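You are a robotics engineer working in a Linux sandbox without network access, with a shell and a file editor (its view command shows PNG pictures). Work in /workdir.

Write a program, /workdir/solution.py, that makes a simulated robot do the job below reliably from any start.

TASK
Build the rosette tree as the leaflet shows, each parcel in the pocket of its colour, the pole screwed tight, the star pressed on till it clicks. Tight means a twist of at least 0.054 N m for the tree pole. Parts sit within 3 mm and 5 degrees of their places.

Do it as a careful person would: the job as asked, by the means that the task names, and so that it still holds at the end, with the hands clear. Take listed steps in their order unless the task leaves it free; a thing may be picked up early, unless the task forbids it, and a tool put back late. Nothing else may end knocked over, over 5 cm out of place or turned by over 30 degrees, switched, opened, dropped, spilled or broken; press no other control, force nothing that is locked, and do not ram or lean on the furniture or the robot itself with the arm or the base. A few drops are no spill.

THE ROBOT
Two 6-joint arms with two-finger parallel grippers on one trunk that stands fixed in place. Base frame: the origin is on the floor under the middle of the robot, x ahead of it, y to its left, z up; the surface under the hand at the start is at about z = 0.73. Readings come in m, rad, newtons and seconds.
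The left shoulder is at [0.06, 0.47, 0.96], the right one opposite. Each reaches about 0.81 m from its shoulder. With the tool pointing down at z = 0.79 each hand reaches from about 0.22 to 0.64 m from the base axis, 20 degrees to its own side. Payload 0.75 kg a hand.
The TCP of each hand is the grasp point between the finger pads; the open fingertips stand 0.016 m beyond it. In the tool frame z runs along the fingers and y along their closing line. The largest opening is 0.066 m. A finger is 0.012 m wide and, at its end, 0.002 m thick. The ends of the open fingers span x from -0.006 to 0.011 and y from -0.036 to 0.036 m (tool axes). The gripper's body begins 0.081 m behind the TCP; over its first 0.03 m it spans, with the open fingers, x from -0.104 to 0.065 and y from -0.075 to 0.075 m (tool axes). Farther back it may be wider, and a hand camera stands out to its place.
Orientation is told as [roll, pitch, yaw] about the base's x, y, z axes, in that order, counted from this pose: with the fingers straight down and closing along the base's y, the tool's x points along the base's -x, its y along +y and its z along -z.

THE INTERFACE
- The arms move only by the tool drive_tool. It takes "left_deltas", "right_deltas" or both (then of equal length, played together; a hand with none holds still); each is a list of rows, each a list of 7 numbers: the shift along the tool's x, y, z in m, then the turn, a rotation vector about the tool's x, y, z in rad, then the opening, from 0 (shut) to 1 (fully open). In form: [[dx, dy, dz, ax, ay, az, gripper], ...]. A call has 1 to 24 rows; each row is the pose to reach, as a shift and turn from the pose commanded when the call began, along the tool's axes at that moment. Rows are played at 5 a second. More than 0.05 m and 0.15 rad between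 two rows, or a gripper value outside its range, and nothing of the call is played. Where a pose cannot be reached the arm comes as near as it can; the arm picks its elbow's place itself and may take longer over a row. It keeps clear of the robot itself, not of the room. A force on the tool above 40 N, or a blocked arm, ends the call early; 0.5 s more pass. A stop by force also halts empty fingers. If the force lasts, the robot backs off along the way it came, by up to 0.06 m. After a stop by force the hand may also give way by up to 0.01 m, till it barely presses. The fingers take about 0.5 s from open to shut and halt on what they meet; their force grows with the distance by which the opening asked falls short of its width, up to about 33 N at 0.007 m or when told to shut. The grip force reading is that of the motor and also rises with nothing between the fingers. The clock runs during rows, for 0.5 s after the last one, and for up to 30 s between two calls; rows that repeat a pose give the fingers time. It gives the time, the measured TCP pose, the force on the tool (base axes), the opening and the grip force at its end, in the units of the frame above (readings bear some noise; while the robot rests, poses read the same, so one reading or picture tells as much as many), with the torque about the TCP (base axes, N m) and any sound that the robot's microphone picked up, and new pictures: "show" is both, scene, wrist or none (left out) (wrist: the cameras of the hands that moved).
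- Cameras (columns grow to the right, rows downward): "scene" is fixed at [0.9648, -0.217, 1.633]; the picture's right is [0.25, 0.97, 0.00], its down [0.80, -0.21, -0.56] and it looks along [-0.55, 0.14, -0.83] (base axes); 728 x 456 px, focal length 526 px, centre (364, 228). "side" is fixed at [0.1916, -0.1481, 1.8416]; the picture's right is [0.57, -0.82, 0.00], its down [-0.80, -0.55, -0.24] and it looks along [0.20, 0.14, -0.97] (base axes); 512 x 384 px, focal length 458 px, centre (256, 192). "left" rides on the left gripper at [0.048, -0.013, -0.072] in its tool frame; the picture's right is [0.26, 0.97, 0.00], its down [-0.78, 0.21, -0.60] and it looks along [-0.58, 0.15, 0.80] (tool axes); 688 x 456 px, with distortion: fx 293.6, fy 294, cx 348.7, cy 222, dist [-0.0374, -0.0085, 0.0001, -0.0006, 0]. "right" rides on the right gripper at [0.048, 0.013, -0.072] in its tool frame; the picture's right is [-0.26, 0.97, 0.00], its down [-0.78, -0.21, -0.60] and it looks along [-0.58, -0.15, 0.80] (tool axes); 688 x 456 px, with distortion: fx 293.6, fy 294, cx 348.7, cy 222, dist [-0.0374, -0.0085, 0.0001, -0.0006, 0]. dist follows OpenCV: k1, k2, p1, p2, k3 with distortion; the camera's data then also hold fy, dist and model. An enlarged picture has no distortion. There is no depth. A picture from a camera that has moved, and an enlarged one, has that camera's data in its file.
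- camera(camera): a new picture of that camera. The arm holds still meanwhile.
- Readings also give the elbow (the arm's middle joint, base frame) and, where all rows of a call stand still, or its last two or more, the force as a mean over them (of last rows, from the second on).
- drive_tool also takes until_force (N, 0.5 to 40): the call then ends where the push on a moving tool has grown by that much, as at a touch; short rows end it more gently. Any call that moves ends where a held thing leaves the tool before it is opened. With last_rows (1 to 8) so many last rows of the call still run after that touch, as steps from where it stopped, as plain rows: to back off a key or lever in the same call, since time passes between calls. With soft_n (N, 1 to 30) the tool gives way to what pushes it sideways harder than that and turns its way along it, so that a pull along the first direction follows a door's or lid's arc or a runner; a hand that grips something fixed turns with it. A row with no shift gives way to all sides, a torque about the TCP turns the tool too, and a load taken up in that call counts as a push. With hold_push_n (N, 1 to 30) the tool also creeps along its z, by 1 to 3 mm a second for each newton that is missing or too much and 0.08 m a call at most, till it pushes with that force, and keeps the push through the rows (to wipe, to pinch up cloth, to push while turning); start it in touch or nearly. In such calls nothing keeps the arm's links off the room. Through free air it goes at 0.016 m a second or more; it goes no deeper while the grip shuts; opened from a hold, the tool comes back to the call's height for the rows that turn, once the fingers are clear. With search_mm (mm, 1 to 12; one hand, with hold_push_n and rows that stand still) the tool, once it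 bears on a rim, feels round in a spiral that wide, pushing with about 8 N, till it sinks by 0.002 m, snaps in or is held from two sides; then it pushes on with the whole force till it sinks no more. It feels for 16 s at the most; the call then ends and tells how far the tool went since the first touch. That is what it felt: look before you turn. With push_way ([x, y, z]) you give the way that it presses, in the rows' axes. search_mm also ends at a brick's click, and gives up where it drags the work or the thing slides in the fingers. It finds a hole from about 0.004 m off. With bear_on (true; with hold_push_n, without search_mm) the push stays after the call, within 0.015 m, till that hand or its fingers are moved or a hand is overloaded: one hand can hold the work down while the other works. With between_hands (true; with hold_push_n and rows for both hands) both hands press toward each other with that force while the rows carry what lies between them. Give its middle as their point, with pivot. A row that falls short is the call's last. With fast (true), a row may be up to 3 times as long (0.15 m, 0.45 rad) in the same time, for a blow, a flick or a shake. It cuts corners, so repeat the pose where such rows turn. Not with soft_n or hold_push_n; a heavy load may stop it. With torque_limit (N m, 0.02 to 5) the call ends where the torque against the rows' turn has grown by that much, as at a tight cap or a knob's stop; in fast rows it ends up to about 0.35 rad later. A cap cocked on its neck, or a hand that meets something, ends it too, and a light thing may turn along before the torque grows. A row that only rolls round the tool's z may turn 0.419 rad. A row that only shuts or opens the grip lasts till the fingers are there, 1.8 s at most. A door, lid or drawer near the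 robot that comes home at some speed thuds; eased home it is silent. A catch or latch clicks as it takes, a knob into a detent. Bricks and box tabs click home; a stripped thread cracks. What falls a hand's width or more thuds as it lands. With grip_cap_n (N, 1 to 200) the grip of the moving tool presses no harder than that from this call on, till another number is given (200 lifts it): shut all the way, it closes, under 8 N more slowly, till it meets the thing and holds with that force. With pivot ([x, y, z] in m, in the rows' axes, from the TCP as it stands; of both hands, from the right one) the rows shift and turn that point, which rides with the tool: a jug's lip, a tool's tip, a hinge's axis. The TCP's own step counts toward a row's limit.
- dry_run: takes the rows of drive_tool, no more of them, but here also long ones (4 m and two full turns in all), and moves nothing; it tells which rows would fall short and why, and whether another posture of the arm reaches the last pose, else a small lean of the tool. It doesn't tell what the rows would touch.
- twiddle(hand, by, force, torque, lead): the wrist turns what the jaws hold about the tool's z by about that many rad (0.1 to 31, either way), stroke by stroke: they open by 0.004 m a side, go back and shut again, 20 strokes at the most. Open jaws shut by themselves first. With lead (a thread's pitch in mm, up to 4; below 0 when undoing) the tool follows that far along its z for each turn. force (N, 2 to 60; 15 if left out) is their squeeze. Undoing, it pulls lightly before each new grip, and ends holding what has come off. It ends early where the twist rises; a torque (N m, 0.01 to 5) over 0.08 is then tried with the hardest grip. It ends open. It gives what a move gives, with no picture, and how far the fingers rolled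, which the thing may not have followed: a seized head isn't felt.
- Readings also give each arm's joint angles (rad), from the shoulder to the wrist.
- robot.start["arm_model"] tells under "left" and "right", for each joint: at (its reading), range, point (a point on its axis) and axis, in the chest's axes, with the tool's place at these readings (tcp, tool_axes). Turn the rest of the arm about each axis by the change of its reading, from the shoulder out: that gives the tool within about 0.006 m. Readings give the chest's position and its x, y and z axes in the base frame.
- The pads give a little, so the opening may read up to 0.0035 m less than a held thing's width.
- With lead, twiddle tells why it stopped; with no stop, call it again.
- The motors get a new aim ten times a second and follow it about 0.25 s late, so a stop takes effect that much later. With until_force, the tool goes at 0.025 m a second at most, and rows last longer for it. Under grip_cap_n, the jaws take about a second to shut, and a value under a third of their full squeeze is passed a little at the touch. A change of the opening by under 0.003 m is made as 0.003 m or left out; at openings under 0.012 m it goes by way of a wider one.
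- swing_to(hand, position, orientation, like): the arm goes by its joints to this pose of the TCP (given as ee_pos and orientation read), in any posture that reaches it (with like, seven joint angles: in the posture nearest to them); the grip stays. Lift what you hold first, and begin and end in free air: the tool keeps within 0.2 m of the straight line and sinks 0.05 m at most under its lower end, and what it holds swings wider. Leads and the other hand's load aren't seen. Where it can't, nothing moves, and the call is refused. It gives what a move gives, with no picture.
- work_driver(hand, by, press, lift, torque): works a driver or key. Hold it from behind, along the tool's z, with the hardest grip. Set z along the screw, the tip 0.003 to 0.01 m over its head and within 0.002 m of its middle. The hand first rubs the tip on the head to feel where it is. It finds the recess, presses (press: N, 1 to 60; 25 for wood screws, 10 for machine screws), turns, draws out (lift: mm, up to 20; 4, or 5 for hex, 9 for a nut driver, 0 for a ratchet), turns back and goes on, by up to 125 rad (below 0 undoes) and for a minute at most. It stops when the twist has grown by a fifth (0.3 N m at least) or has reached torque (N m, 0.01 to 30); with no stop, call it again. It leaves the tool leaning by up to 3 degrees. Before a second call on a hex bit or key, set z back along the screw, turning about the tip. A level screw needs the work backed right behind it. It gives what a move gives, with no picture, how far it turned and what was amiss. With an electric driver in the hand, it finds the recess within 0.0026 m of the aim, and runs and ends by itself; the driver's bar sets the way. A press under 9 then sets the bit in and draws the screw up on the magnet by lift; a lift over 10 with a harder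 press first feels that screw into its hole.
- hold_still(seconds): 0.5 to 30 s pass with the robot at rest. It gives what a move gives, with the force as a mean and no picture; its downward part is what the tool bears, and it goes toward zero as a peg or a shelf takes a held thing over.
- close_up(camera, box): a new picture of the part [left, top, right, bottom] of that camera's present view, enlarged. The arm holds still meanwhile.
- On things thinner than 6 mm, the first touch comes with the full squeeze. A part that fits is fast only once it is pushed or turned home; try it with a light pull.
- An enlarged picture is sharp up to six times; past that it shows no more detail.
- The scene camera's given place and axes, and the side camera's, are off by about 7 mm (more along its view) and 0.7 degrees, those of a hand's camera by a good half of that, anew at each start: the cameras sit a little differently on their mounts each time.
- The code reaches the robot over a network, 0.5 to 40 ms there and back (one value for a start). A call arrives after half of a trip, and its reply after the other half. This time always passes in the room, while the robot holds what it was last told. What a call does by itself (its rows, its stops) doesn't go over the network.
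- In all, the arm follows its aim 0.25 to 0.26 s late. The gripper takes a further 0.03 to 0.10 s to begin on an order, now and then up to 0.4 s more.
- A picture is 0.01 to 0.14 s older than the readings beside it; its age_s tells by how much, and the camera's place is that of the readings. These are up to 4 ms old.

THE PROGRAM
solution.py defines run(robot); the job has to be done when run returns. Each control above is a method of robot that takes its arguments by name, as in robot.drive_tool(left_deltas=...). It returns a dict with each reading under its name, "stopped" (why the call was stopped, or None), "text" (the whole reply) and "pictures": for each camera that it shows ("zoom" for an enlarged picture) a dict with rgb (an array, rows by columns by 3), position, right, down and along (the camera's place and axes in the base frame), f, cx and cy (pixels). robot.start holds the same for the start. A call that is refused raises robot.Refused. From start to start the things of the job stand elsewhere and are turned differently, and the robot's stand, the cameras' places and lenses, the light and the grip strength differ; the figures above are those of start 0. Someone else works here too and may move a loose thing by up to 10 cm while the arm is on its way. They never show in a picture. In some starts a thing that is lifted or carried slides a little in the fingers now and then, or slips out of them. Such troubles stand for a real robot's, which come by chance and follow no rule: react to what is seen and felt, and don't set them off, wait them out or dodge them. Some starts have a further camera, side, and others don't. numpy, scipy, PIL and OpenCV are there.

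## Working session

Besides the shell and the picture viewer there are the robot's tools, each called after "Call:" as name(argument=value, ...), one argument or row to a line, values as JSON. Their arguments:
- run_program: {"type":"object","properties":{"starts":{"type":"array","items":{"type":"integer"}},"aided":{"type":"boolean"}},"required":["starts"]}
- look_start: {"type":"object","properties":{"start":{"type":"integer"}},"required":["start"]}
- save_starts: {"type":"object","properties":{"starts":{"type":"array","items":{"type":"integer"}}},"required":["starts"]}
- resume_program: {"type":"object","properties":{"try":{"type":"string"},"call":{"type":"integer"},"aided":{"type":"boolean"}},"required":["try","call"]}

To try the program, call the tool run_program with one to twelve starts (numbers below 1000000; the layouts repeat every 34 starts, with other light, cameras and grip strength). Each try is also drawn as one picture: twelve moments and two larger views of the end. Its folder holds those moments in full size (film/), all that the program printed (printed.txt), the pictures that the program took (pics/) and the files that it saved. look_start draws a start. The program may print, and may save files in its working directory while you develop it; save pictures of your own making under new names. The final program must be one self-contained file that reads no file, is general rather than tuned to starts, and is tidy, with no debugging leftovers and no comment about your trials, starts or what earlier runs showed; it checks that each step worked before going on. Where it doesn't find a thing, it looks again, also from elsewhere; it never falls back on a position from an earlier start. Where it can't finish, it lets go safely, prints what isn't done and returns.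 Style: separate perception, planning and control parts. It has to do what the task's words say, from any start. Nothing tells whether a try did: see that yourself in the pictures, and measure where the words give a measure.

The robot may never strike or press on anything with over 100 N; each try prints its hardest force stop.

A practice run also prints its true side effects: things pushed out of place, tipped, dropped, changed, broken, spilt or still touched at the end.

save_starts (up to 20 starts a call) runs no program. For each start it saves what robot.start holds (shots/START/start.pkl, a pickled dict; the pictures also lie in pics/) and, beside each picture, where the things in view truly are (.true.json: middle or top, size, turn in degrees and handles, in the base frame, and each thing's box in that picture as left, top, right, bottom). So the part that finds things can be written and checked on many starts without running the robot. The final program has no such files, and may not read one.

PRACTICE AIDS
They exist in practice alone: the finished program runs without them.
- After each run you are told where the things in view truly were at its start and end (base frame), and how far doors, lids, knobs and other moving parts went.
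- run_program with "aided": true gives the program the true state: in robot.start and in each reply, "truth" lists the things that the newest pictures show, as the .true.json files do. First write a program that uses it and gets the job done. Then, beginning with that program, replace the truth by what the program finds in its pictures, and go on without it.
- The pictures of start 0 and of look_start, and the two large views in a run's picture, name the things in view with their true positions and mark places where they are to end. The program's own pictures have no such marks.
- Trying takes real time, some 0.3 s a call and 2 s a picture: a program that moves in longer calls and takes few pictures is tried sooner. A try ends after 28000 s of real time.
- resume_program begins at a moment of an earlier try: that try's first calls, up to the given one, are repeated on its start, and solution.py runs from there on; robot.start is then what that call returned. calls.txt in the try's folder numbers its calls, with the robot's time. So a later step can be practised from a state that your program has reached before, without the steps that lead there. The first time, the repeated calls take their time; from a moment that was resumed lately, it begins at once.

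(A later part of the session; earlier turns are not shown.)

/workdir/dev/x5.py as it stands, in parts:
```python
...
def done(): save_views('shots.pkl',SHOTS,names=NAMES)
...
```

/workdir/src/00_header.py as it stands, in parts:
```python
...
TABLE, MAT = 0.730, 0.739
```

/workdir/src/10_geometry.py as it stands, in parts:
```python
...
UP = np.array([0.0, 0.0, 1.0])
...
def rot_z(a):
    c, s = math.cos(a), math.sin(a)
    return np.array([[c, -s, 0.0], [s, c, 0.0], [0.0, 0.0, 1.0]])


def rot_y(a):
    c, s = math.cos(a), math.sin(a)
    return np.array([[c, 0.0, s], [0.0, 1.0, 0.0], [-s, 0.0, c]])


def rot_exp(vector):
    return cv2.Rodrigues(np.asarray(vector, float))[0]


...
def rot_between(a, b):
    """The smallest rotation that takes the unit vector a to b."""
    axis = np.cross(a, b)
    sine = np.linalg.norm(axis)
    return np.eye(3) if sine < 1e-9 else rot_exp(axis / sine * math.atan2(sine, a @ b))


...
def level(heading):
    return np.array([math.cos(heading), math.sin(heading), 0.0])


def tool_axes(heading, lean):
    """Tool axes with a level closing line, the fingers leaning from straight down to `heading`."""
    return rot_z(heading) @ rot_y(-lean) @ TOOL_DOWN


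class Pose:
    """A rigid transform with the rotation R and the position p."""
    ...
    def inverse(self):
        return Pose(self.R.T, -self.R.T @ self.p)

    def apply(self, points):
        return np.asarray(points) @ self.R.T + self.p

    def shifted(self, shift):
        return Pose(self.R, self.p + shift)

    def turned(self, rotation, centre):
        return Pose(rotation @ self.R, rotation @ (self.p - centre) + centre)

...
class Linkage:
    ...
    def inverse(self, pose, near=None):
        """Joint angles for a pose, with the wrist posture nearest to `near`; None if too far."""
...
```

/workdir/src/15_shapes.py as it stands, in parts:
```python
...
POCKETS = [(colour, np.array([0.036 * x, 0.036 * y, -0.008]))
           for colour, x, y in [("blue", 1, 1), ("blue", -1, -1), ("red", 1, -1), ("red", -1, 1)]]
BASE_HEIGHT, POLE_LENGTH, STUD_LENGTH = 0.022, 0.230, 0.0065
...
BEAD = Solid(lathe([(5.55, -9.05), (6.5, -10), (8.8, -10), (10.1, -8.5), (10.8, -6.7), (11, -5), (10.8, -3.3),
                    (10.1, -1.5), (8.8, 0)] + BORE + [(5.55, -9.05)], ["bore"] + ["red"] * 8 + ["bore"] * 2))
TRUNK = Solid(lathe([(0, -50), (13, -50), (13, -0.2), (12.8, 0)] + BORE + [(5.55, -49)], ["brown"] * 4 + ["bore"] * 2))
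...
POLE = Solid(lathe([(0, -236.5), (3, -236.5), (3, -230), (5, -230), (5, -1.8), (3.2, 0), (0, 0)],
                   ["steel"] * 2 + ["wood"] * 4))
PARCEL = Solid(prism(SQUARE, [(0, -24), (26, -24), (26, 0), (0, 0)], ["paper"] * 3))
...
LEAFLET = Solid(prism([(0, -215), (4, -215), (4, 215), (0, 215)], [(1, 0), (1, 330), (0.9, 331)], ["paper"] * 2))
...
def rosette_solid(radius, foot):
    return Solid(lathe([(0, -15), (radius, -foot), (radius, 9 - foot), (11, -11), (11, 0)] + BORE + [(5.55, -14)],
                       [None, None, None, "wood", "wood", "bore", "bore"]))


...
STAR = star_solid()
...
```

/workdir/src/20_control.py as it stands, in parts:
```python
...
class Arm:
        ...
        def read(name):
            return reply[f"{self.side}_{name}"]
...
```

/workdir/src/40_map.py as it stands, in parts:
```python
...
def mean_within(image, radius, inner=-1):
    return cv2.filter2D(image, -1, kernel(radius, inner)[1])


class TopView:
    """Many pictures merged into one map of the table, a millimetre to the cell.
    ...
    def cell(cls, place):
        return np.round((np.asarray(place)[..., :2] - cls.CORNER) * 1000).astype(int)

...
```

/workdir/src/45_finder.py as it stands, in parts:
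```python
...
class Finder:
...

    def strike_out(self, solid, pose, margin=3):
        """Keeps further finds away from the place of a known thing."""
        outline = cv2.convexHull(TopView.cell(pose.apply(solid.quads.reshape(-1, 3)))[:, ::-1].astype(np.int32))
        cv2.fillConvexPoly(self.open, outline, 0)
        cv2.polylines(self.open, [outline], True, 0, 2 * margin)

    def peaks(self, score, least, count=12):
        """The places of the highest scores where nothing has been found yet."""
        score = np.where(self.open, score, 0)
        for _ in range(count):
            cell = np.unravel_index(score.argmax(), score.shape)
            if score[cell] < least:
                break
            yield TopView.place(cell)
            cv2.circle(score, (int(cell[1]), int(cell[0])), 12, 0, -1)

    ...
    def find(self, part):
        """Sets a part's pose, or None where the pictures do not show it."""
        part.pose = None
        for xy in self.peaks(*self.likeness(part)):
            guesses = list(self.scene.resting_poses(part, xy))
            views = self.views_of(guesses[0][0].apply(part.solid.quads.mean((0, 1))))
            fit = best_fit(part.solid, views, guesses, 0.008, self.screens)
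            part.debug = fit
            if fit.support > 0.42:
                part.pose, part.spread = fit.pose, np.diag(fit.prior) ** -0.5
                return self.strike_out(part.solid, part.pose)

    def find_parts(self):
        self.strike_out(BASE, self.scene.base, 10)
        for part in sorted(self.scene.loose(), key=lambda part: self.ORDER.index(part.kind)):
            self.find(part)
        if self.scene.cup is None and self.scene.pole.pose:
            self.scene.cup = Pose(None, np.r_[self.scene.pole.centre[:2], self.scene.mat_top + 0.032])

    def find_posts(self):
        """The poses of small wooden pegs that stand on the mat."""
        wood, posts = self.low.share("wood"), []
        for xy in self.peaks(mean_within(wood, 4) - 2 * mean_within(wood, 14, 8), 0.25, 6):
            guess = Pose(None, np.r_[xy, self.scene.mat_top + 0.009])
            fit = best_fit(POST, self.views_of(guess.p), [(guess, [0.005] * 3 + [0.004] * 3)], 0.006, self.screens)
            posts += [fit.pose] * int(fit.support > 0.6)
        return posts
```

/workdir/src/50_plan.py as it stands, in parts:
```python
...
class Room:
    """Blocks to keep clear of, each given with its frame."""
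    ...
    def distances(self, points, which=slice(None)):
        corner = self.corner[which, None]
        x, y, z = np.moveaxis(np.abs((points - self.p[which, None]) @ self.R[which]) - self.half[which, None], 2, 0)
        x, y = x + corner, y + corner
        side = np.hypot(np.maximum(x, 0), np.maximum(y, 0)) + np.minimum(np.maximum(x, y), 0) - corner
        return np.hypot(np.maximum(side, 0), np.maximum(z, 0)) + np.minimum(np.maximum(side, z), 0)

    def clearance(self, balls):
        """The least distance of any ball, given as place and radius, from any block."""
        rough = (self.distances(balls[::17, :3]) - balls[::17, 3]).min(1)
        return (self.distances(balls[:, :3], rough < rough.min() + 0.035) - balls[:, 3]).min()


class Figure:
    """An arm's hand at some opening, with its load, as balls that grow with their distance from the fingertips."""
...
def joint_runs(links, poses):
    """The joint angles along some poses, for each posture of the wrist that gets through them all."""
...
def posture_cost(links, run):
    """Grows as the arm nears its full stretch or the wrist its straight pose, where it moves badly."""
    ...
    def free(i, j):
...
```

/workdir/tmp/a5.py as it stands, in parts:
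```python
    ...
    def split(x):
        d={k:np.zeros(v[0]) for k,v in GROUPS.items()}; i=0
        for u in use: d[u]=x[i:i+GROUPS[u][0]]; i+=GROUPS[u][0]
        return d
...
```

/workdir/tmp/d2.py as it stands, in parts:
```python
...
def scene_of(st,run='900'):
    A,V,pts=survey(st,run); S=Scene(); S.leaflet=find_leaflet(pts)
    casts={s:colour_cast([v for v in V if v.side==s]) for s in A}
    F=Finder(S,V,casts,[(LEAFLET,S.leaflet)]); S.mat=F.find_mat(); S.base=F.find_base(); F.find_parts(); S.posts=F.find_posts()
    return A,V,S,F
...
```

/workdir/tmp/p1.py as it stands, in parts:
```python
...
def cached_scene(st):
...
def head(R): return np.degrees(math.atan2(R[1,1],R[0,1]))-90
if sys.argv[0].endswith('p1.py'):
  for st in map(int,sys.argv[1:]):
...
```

View /workdir/tmp/a.png

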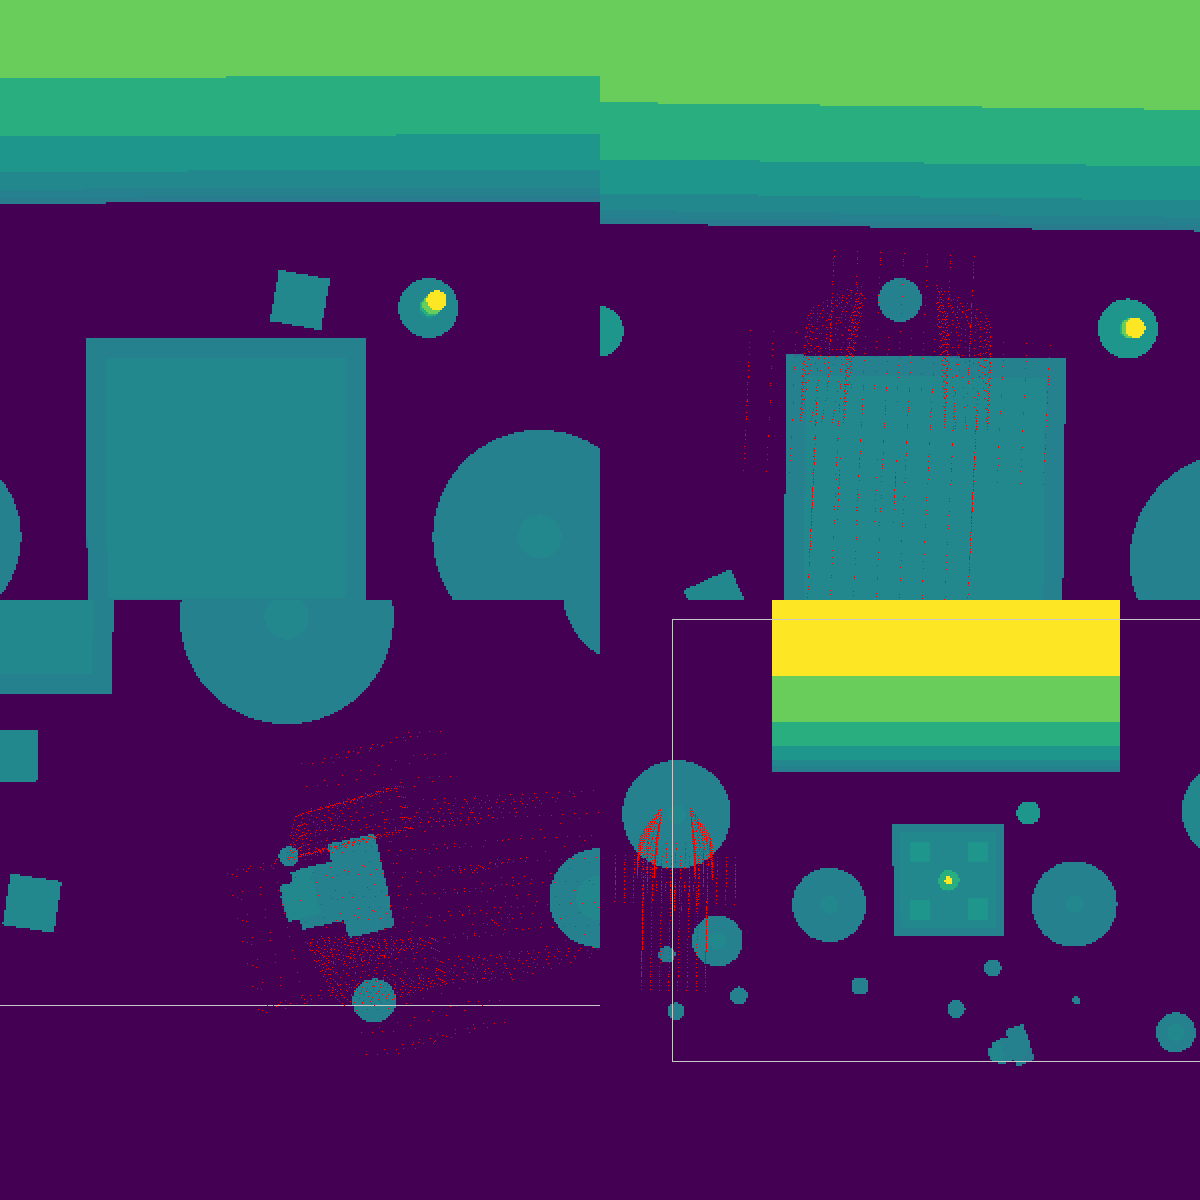

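```bash
cd /workdir && cat > src/42_parts.py <<'E'
# =============================================================================================
# The parts and where they are believed to be
# =============================================================================================

def block(half_x, half_y, low, high, corner=0):
    """A box with rounded upright edges, from millimetres: its middle, half sizes and corner radius."""
    return Pose(None, [0, 0, (low + high) / 2000]), np.array([half_x, half_y, (high - low) / 2]) / 1000, corner / 1000


def drum(radius, low, high):
    return block(radius, radius, low, high, radius)


def turned_rests(rotation, height, period):
    return [(rot_z(a) @ rotation, height) for a in np.arange(0, period - 0.01, np.pi / 12)]


class Grasp:
    """The tool's pose in a part's frame, with a point between the pads on the part's axis.

    Lengths are given in millimetres. A grasp that is not `exact` only serves to shift a part.
    """

    def __init__(self, cost, width, lean, pad, height, turn=Pose(), exact=True):
        R = tool_axes(0, lean)
        self.pose = turn @ Pose(R, (UP * height - R @ [pad[0], 1, pad[1]]) / 1000)
        self.cost, self.width, self.lean, self.exact = cost, width / 1000, lean, exact


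LEAN_COSTS = {0.92: 0, 0.78: 0, 0.65: 0.3, 1.05: 0.5, 1.25: 1, 1.5: 1, 0.5: 0.5, 0.3: 0.5, 0.1: 0.7,
              -0.15: 1, -0.45: 2, -0.7: 3, -0.85: 3}


def tip_grasps(depth):
    return [Grasp(cost, 22, lean, (3.5 + 3 * math.sin(lean), 12.3), -depth) for lean, cost in LEAN_COSTS.items()]


class Part:
    """A loose part, with the pose in which it is believed to be and how far that may be off.

    middle:   the point on its axis that is seen as its middle from above
    rests:    its ways to lie on a level surface, each a rotation and the height of the middle
    wobble:   how far it may tilt from those
    turns:    in how many ways round its axis it looks the same
    blocks:   the room that it takes
    height:   by how much it makes the tree grow
    squeeze:  the grip that it bears, in newtons
    """

    wobble, turns, size = 0.004, 24, ""

    def __init__(self, colour):
        self.colour, self.name = colour, f"{self.size} {colour} {self.kind}".strip()
        self.pose, self.spread, self.placed = None, None, False

    @property
    def centre(self):
        return self.pose.apply([0, 0, self.middle])

    def blocks_at(self, pose):
        return [(pose, shape) for shape in self.blocks]

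    def alike(self, pose):
        return [pose @ Pose(rot_z(2 * np.pi * k / self.turns)) for k in range(self.turns)]


class Parcel(Part):
    kind, solid, blocks, turns = "parcel", PARCEL, [block(13, 13, -24, 0)], 4
    radius, middle, height, squeeze = 0.013, -0.012, 0.024, 8
    rests = turned_rests(np.eye(3), 0.012, np.pi / 2)
    grasps = [Grasp(cost + more + 5 * abs(skew), 26 + 18 * abs(skew), lean, (4, 10), -depth, Pose(rot_z(skew)), not skew)
              for lean, cost in {0.35: 0, 0.6: 0.3, 0.1: 0.5, 0.8: 1, 0.95: 1.5, -0.25: 1.5, -0.55: 3}.items()
              for depth, more in [(6, 0), (2, 1)] for skew in (0, -0.2, 0.2, -0.4, 0.4)]


class Pole(Part):
    kind, solid, blocks, wobble = "pole", POLE, [drum(5, -236.5, 0)], 0.04
    radius, middle, height, squeeze = 0.005, -0.22, POLE_LENGTH, 15
    rests = [(np.eye(3), 0.017)]
    grasps = [Grasp(cost + more, 14, lean, (3.5, 6), -depth)
              for lean, cost in [(1.4, 0), (1.2, 1)] for depth, more in [(105, 0), (60, 1)]]


class Trunk(Part):
    kind, solid, blocks = "trunk", TRUNK, [drum(13, -50, 0)]
    radius, middle, height, squeeze = 0.013, -0.025, 0.05, 14
    rests = [(np.eye(3), 0.025)] + turned_rests(rot_y(np.pi / 2), 0.013, np.pi)
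    grasps = [Grasp(cost, 26, lean, (3.5, 8), -10) for lean, cost in LEAN_COSTS.items()]


class Bead(Part):
    kind, solid, blocks = "bead", BEAD, [drum(11, -10, 0)]
    radius, middle, height, squeeze = 0.010, -0.005, 0.01, 8
    rests, grasps = [(np.eye(3), 0.005)], tip_grasps(4.5)


class Rosette(Part):
    kind, middle, height, squeeze, grasps = "rosette", -0.017, 0.015, 1, tip_grasps(5.8)

    def __init__(self, rank):
        self.size = ["giant", "huge", "large", "medium", "small", "little", "tiny"][rank]
        super().__init__(["green", "cream"][rank % 2])
        radius, foot = 68 - 7.2 * rank, 24 - 0.6 * rank
        self.solid, self.blocks = rosette_solid(radius, foot), [drum(11, -15, 0), drum(radius, -foot, -11)]
        self.radius, self.rests = radius / 1000, [(np.eye(3), foot / 1000 + self.middle)]


class Star(Part):
    kind, solid, turns, wobble = "star", STAR, 2, 0.1
    blocks = [drum(10, 0, 16), block(4, 15, 6, 28), block(4, 8, 28, 52)]
    radius, middle, height, squeeze = 0.013, 0.008, 0.0135, 14
    rests = turned_rests(rot_y(np.pi / 2 + 0.14), 0.0108, 2 * np.pi) + turned_rests(np.eye(3), 0.008, np.pi)
    grasps = [Grasp(cost + more + abs(spin), 29, lean, (3, 9), height,
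                    Pose().turned(rot_exp([spin, 0, 0]), UP * 0.027), not spin)
              for lean, cost in {1.4: 0, 1.57: 0.3, 1.15: 1, -1.4: 1, -1.57: 1.3, -1.15: 2}.items()
              for height, more in [(14, 0), (19, 0.5)] for spin in (0, 0.8 * np.pi, -0.8 * np.pi)]


class Scene:
    """The workplace: the mat's corners, the leaflet, base, cup and small posts, and the parts in order."""

    def __init__(self):
        self.mat = self.leaflet = self.base = self.cup = None
        self.posts, self.pole = [], Pole("wooden")
        self.parts = [Parcel(colour) for colour, _ in POCKETS] + [self.pole, Trunk("brown")]
        for rank in range(7):
            self.parts += [Rosette(rank), Bead("red") if rank < 6 else Star("gold")]

    @property
    def mat_top(self):
        return self.base.p[2] - BASE_HEIGHT

    def loose(self):
        return [part for part in self.parts if not part.placed]

    def beyond_mat(self, point):
        """How far a point lies outside the mat, and the way out across the nearest edge."""
        outside = np.r_[self.mat[0] - point[:2], point[:2] - self.mat[1]]
        return outside.max(), level([np.pi, -np.pi / 2, 0, np.pi / 2][outside.argmax()])

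    def resting_poses(self, part, xy):
        """The ways in which a part can lie at a place, flat or leaning on the mat's edge, with their spreads."""
        (beyond, out), step, slack = self.beyond_mat(xy), MAT - TABLE, 0.004
        tilts = np.linspace(1.0, math.asin(min(0.8, step / (2 * part.radius))), 100)
        for rotation, height in part.rests:
            ways = [(0.0, 0.0)] * int(beyond < slack) + [(-step, 0.0)] * int(beyond > part.radius - slack)
            overhangs = step / np.tan(tilts) - part.radius * np.cos(tilts) + height * np.sin(tilts)
            if -slack < beyond < overhangs[-1] + slack:
                leaning = np.interp(beyond + slack * np.array([-1, 0, 1]), np.maximum.accumulate(overhangs), tilts)
                ways += [(part.radius * math.sin(tilt) - step, tilt) for tilt in leaning]
            for foot, tilt in ways:
                R, wobble = rot_exp(np.cross(UP, out) * tilt) @ rotation, part.wobble + tilt ** 2 / 2
                yield (Pose(R, np.r_[xy, self.mat_top + foot + height * math.cos(tilt)] - R[:, 2] * part.middle),
                       [0.006, 0.006, 0.003, wobble, wobble, 0.3])

    def seats(self, part):
        """The poses in which a part is where it belongs."""
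        if part.kind == "parcel":
            pockets = [self.base @ Pose(None, floor + UP * part.height) for colour, floor in POCKETS if colour == part.colour]
            return [pocket for pocket in pockets
                    if all(other.pose.gap(pocket)[0] > 0.03 for other in self.parts if other.placed)]
        if part.kind == "pole":
            return [self.base @ Pose(None, UP * POLE_LENGTH)]
        grown = sum(other.height for other in self.parts[self.parts.index(self.pole) + 1:] if other.placed)
        depth = part.height if part.kind == "star" else POLE_LENGTH - grown - part.height
        return [Pose(rot_between(self.base.R[:, 2], self.pole.pose.R[:, 2]) @ self.base.R, self.pole.pose.apply(-UP * depth))]

    def screens(self):
        """The tall things that hide others."""
        return [(LEAFLET, self.leaflet)] + [(part.solid, part.pose) for part in self.parts if part.placed]

    def ground(self):
        """The table, the mat and the deck on which the robot's arms stand, as blocks with their frames."""
        half = (self.mat[1] - self.mat[0]) * 500
        return [(Pose(None, [0.6, 0, self.mat_top + TABLE - MAT]), block(1000, 1500, -200, 0)),
                (Pose(None, np.r_[self.mat.mean(0), self.mat_top]), block(*half, -200, 0)),
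                (Pose(None, [-0.11, 0, 0.845]), block(300, 1000, -300, 0))]

    def tree(self):
        """The base in its fence and what has been put on it."""
        return [(self.base, block(*size)) for size in [(60, 60, -30, 0), (70, 28, -30, -10), (28, 70, -30, -10)]] + [
            shape for part in self.parts if part.placed for shape in part.blocks_at(part.pose)]

    def things(self, but=None):
        """All else that stands on the table."""
        fixed = [(self.leaflet @ Pose(None, [0.05, 0, 0]), block(50, 218, 0, 335))]
        fixed += [(post, drum(4, -20, 0)) for post in self.posts] + [(self.cup, drum(15, -32, 0))] * bool(self.cup)
        return fixed + [shape for part in self.loose() if part.pose and part is not but for shape in part.blocks_at(part.pose)]
E
cat > src/55_choose.py <<'E'
# =============================================================================================
# Planning: which hand takes and puts a part, and how
# =============================================================================================

Run = collections.namedtuple("Run", "cost arm grasp opening poses joints")
Run.__doc__ = "A way for the tool through some poses that has been found reachable and free."
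Errand = collections.namedtuple("Errand", "cost part take spot")
Errand.__doc__ = "A part to take, and the pose to put it down in, or None if it goes to its seat."

HOVER, BACK_OFF, WIDE_GAP, NARROW_GAP = 0.06, 0.055, 0.014, 0.008


def cheapest(options):
    return min(filter(None, options), key=lambda option: option.cost, default=None)


def backed_off(tool, distance=BACK_OFF):
    return tool.shifted(-distance * tool.R[:, 2])


def best_run(arm, grasp, candidates, near, apart, gap=WIDE_GAP):
    """The best of some lists of poses; the hand may graze the blocks `near` and shuns those `apart`."""
    rated = [Run(posture_cost(arm.links, joints), arm, grasp, grasp.width + gap, poses, joints)
             for poses in candidates for joints in joint_runs(arm.links, poses)]
    figure, near, apart, best = Figure(arm, grasp.width + gap), Room(near), Room(apart), None
    for run in sorted(rated, key=lambda run: run.cost):
        if run.cost >= (best.cost if best else 20):
            break
        least = 0.02
        for balls in map(figure.at, run.joints[::-1]):
            least = min(least, apart.clearance(balls))
            if least < 0.001 or near.clearance(balls) < -0.0025:
                break
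        else:
            best = cheapest([best, run._replace(cost=run.cost + ((0.02 - least) / 0.012) ** 4)])
    return best


class Planner:
    RELAY_COST = 4

    def __init__(self, scene, arms):
        self.scene, self.arms = scene, arms

    def room(self, but=None, more=()):
        return Room([*self.scene.ground(), *self.scene.tree(), *self.scene.things(but), *more])

    def take(self, arm, part, grasp, lying):
        """The best way down to a part that lies, or is to lie, in some pose."""
        scene, tools = self.scene, [pose @ grasp.pose for pose in part.alike(lying)]
        if part.kind == "pole":
            candidates = [[backed_off(tool), tool.shifted(UP * HOVER), tool] for tool in tools]
        else:
            candidates = [[tool.shifted(UP * HOVER * share) for share in (1, 0.35, 0)] for tool in tools]
        near, apart = scene.ground() + part.blocks_at(lying), scene.tree() + scene.things(part)
        for gap, cost in [(WIDE_GAP, grasp.cost), (NARROW_GAP, grasp.cost + 2)]:
            run = best_run(arm, grasp, candidates, near, apart, gap)
            if run:
                return run._replace(cost=run.cost + cost)

    def put(self, arm, part, grasp, hold):
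        """The best way to bring a part to its seat and to leave it; `hold` is its pose in the tool's frame."""
        scene, candidates = self.scene, []
        if part.kind == "pole":
            return self.stroke(arm, grasp, hold)
        for seat in scene.seats(part):
            rise = 0.04 if part.kind == "parcel" else scene.pole.pose.p[2] - seat.p[2] + part.height + 0.025
            for tool in (pose @ hold.inverse() for pose in part.alike(seat)):
                candidates.append([tool.shifted(seat.R[:, 2] * rise * share) for share in (1, 0.6, 0.3, 0)] + [backed_off(tool)])
        return best_run(arm, grasp, candidates, scene.ground() + scene.tree(), scene.things(part))

    def stroke(self, arm, grasp, hold):
        """The longest good clockwise turn of the hand round the standing pole."""
        scene, pole = self.scene, self.scene.pole
        tools = [pose @ hold.inverse() for pose in pole.alike(scene.seats(pole)[0])][::-1] * 2
        for count in range(7, 2, -1):
            candidates = [[tools[k].shifted(UP * 0.04)] + tools[k:k + count] for k in range(pole.turns)]
            run = best_run(arm, grasp, candidates, scene.ground(), scene.tree() + scene.things(pole))
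            if run and run.cost < 15 - 1.5 * count:
                return run._replace(cost=run.cost + 1.5 * (7 - count))

    def seating_costs(self, part):
        """What it costs to seat a part, for each arm and grasp with which that can be done."""
        return {(arm, grasp): run.cost for arm in self.arms for grasp in part.grasps
                if grasp.exact and (run := self.put(arm, part, grasp, grasp.pose.inverse()))}

    def direct(self, part, lying, costs):
        """The best way to take a part so that it can go straight to its seat."""
        best = None
        for (arm, grasp), cost in sorted(costs.items(), key=lambda item: item[1] + item[0][1].cost):
            if not best or cost + grasp.cost < best.cost:
                take = self.take(arm, part, grasp, lying)
                best = cheapest([best, take and Errand(take.cost + cost, part, take, None)])
        return best

    def spots(self, part):
        """Poses in which a part can lie on free mat before the tree, those with most room first."""
        scene = self.scene
        low, high = scene.mat + np.array([[1], [-1]]) * (0.03 if part.kind == "rosette" else 0.05)
        grid = np.mgrid[low[0]:high[0]:0.015, low[1]:high[1]:0.015].reshape(2, -1).T
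        grid = grid[(grid[:, 0] < scene.base.p[0]) & (np.linalg.norm(grid - scene.base.p[:2], axis=1) > 0.13)]
        points = np.c_[grid, np.full(len(grid), scene.mat_top + 0.004)]
        size = np.linalg.norm(part.solid.quads - [0, 0, part.middle], axis=2).max()
        spare = Room(scene.tree() + scene.things(part)).distances(points).min(0) - size
        while spare.max(initial=0) > 0.004:
            point = points[np.minimum(spare, 0.04).argmax()]
            spare[np.linalg.norm(points - point, axis=1) < 0.04] = 0
            yield from (Pose(R, point + UP * (height - 0.004) - R[:, 2] * part.middle)
                        for R, height in part.rests[::4] if height == part.rests[0][1])

    def relay(self, part, costs, limit=np.inf, takes=None):
        """The best way to shift a part to a spot from which it can be taken for its seat."""
        takes = takes or [self.take(arm, part, grasp, part.pose) for arm in self.arms for grasp in part.grasps]
        takes, best = sorted(filter(None, takes), key=lambda run: run.cost)[:5], None
        for count, spot in enumerate(self.spots(part) if takes else ()):
            if limit < self.RELAY_COST + takes[0].cost + count / 8:
                break
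            onward = self.direct(part, spot, costs)
            for take in takes if onward else ():
                cost = self.RELAY_COST + take.cost + onward.cost
                down = cost < limit and self.take(take.arm, part, take.grasp, spot)
                if down and cost + down.cost - take.grasp.cost < limit:
                    limit = cost + down.cost - take.grasp.cost
                    best = Errand(limit, part, take, spot)
        return best

    def errand(self, wanted):
        """The best errand that brings on a part like the wanted one, or None."""
        parts = [part for part in self.scene.loose() if part.name == wanted.name and part.pose]
        costs = self.seating_costs(wanted)
        best = cheapest(self.direct(part, part.pose, costs) for part in parts)
        for part in parts if wanted.kind != "pole" else ():
            if not best or best.cost > 2 * self.RELAY_COST:
                best = cheapest([best, self.relay(part, costs, best.cost if best else np.inf)])
        return best

    def rescue(self):
        """An errand that shifts a part now which the growing tree would put out of reach, or None."""
        loose = self.scene.loose()
        poses, hard = [part.pose for part in loose], []
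        for wanted in loose:
            errand = self.errand(wanted)
            part = errand.part if errand else next(part for part in self.scene.loose() if part.name == wanted.name)
            if part.pose and part.kind != "pole" and (not errand or errand.cost > 3 * self.RELAY_COST):
                hard.append((part, self.seating_costs(part), errand.cost - self.RELAY_COST if errand else np.inf))
            part.pose, part.placed = self.scene.seats(part)[0], True
        for part, pose in zip(loose, poses):
            part.pose, part.placed = pose, False
        return next(filter(None, (self.relay(*case) for case in hard)), None)
E
python3 - <<'E'
p='/workdir/tmp/p1.py'; s=open(p).read()
s=s[:s.index("if sys.argv[0]")]+'''def say(e): return '%s:%s%.2f%s/%.1f'%(e.part.name.split()[0][:3]+e.part.kind[0],e.take.arm.side[0].upper(),e.take.grasp.lean,'' if e.take.grasp.exact else '~',e.cost)
if sys.argv[0].endswith('p1.py'):
  for st in map(int,sys.argv[1:]):
    A,S=cached_scene(st); P=Planner(S,list(A.values())); out=[]; t=time.time()
    for k in range(4):
        e=P.rescue()
        if not e: break
        out.append('{%s %s>%s}'%(say(e),e.part.centre[:2].round(2),e.spot.p[:2].round(2))); e.part.pose=e.spot
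    out.append('%.0fs'%(time.time()-t))
    for name in list(S.parts):
        for k in range(3):
            e=P.errand(name)
            if not e: part=[p for p in S.loose() if p.name==name.name][0]; out.append('\\n!! %s %s\\n'%(name.name,part.centre.round(3))); break
            part=e.part
            if e.spot is None:
                if e.cost>2.5 or e.take.grasp.lean<0: out.append(say(e))
                break
            out.append('[%s %s>%s]'%(say(e),part.centre[:2].round(2),e.spot.p[:2].round(2))); part.pose=e.spot
        part.pose=S.seats(part)[0]; part.placed=True
    print(st,'%.0fs'%(time.time()-t),' '.join(out))
'''
open(p,'w').write(s)
p='/workdir/src/45_finder.py'; s=open(p).read()
a=s.index('        outline = cv2.convexHull'); b=s.index('    def peaks')
s=s[:a]+'''        quads = TopView.cell(pose.apply(solid.quads))[..., ::-1].astype(np.int32)
        for quad in quads:
            cv2.fillConvexPoly(self.open, quad, 0)
        cv2.polylines(self.open, quads, True, 0, 2 * margin)

'''+s[b:]
s=s.replace("if fit.support > 0.42:",'if fit.support > (0.3 if part.kind == "rosette" else 0.42):').replace("margin=3","margin=2")
open(p,'w').write(s)
E
rm tmp/scene*.pkl; (python3 tmp/p1.py 0 2 3 7 > tmp/o1.txt 2>&1 & python3 tmp/p1.py 15 16 17 18 > tmp/o2.txt 2>&1; wait; cat tmp/o1.txt tmp/o2.txt)
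```

```text
0 22s 11s
2 27s 13s [blup:R0.80~/10.4 [ 0.61 -0.05]>[0.35 0.07]]
3 22s 11s gols:R-1.57/2.4
7 24s 12s [brot:R0.50/6.4 [ 0.62 -0.15]>[ 0.35 -0.19]] [giar:L0.92/4.6 [0.61 0.13]>[0.33 0.09]]
15 17s 8s redb:L0.92/2.6 redb:L0.92/2.5 redb:L0.92/2.5
16 25s 13s
17 19s 9s [brot:L0.78/4.3 [0.6  0.05]>[ 0.34 -0.16]] giar:L1.05/5.1 litr:L1.05/3.4 [gols:R1.40~/7.4 [ 0.35 -0.28]>[ 0.33 -0.41]]
18 17s 9s blup:R0.95/7.9 woop:R1.40/3.2 gols:R1.57/3.0
```

```bash
cd /workdir && python3 - <<'E'
p='/workdir/src/45_finder.py'; s=open(p).read()
a=s.index('        quads = TopView.cell('); b=s.index('    def peaks')
s=s[:a]+'''        outline = cv2.convexHull(TopView.cell(pose.apply(solid.quads.reshape(-1, 3)))[:, ::-1].astype(np.int32))
        cv2.fillConvexPoly(self.open, outline, 0)
        cv2.polylines(self.open, [outline], True, 0, 2 * margin)

'''+s[b:]
s=s.replace("margin=2","margin=3").replace("mean_within(wood, 14, 8), 0.25, 6)","mean_within(wood, 12, 7), 0.15)")
open(p,'w').write(s)
p='/workdir/tmp/d2.py'; s=open(p).read()
s=s.replace("F.find_parts(); S.posts=F.find_posts()","S.posts=F.find_posts(); F.find_parts()")
open(p,'w').write(s)
E
rm tmp/scene*.pkl; (python3 tmp/p1.py 0 2 3 7 > tmp/o1.txt 2>&1 & python3 tmp/p1.py 15 16 17 18 > tmp/o2.txt 2>&1; wait; cat tmp/o1.txt tmp/o2.txt); python3 - <<'E'
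exec(open('tmp/p1.py').read())
for st in (0,2,3,7,15,16,17,18):
    A,S=cached_scene(st); B=[p.centre for p in S.parts if p.kind=='bead']
    print(st,[(p.p-S.base.p)[:2].round(3) for p in S.posts],'closest beads %.0f mm'%(1e3*min(np.linalg.norm(a-b) for a,b in itertools.combinations(B,2))))
E
```

```text
0 12s 6s
2 13s 6s [blup:R0.80~/10.7 [ 0.61 -0.05]>[ 0.42 -0.26]]
3 10s 5s gols:R-1.57/2.4
7 15s 7s [brot:R0.50/6.4 [ 0.62 -0.15]>[ 0.5  -0.49]] [giar:L0.78/4.6 [0.61 0.13]>[ 0.33 -0.03]] [redb:L0.78/4.5 [0.43 0.14]>[ 0.35 -0.13]]
15 11s 6s
16 14s 7s
17 24s {redb:R0.65/5.7 [ 0.62 -0.1 ]>[0.34 0.16]} 17s [brot:L0.78/4.5 [0.6  0.05]>[0.51 0.02]] giar:L1.05/5.1 litr:L1.05/3.4 [redb:L0.92/4.3 [0.48 0.3 ]>[ 0.34 -0.13]] [gols:R1.40~/7.4 [ 0.35 -0.28]>[ 0.33 -0.41]]
18 8s 4s blup:R0.95/7.9 woop:R1.40/3.2 gols:R1.57/3.0
0 [array([-0.15, -0.16])] closest beads 39 mm
2 [] closest beads 71 mm
3 [array([-0.15 , -0.159])] closest beads 83 mm
7 [array([-0.15, -0.16])] closest beads 69 mm
15 [array([-0.15, -0.16])] closest beads 64 mm
16 [array([-0.151, -0.159])] closest beads 109 mm
17 [array([-0.152, -0.158])] closest beads 119 mm
18 [array([-0.152, -0.159])] closest beads 59 mm
```

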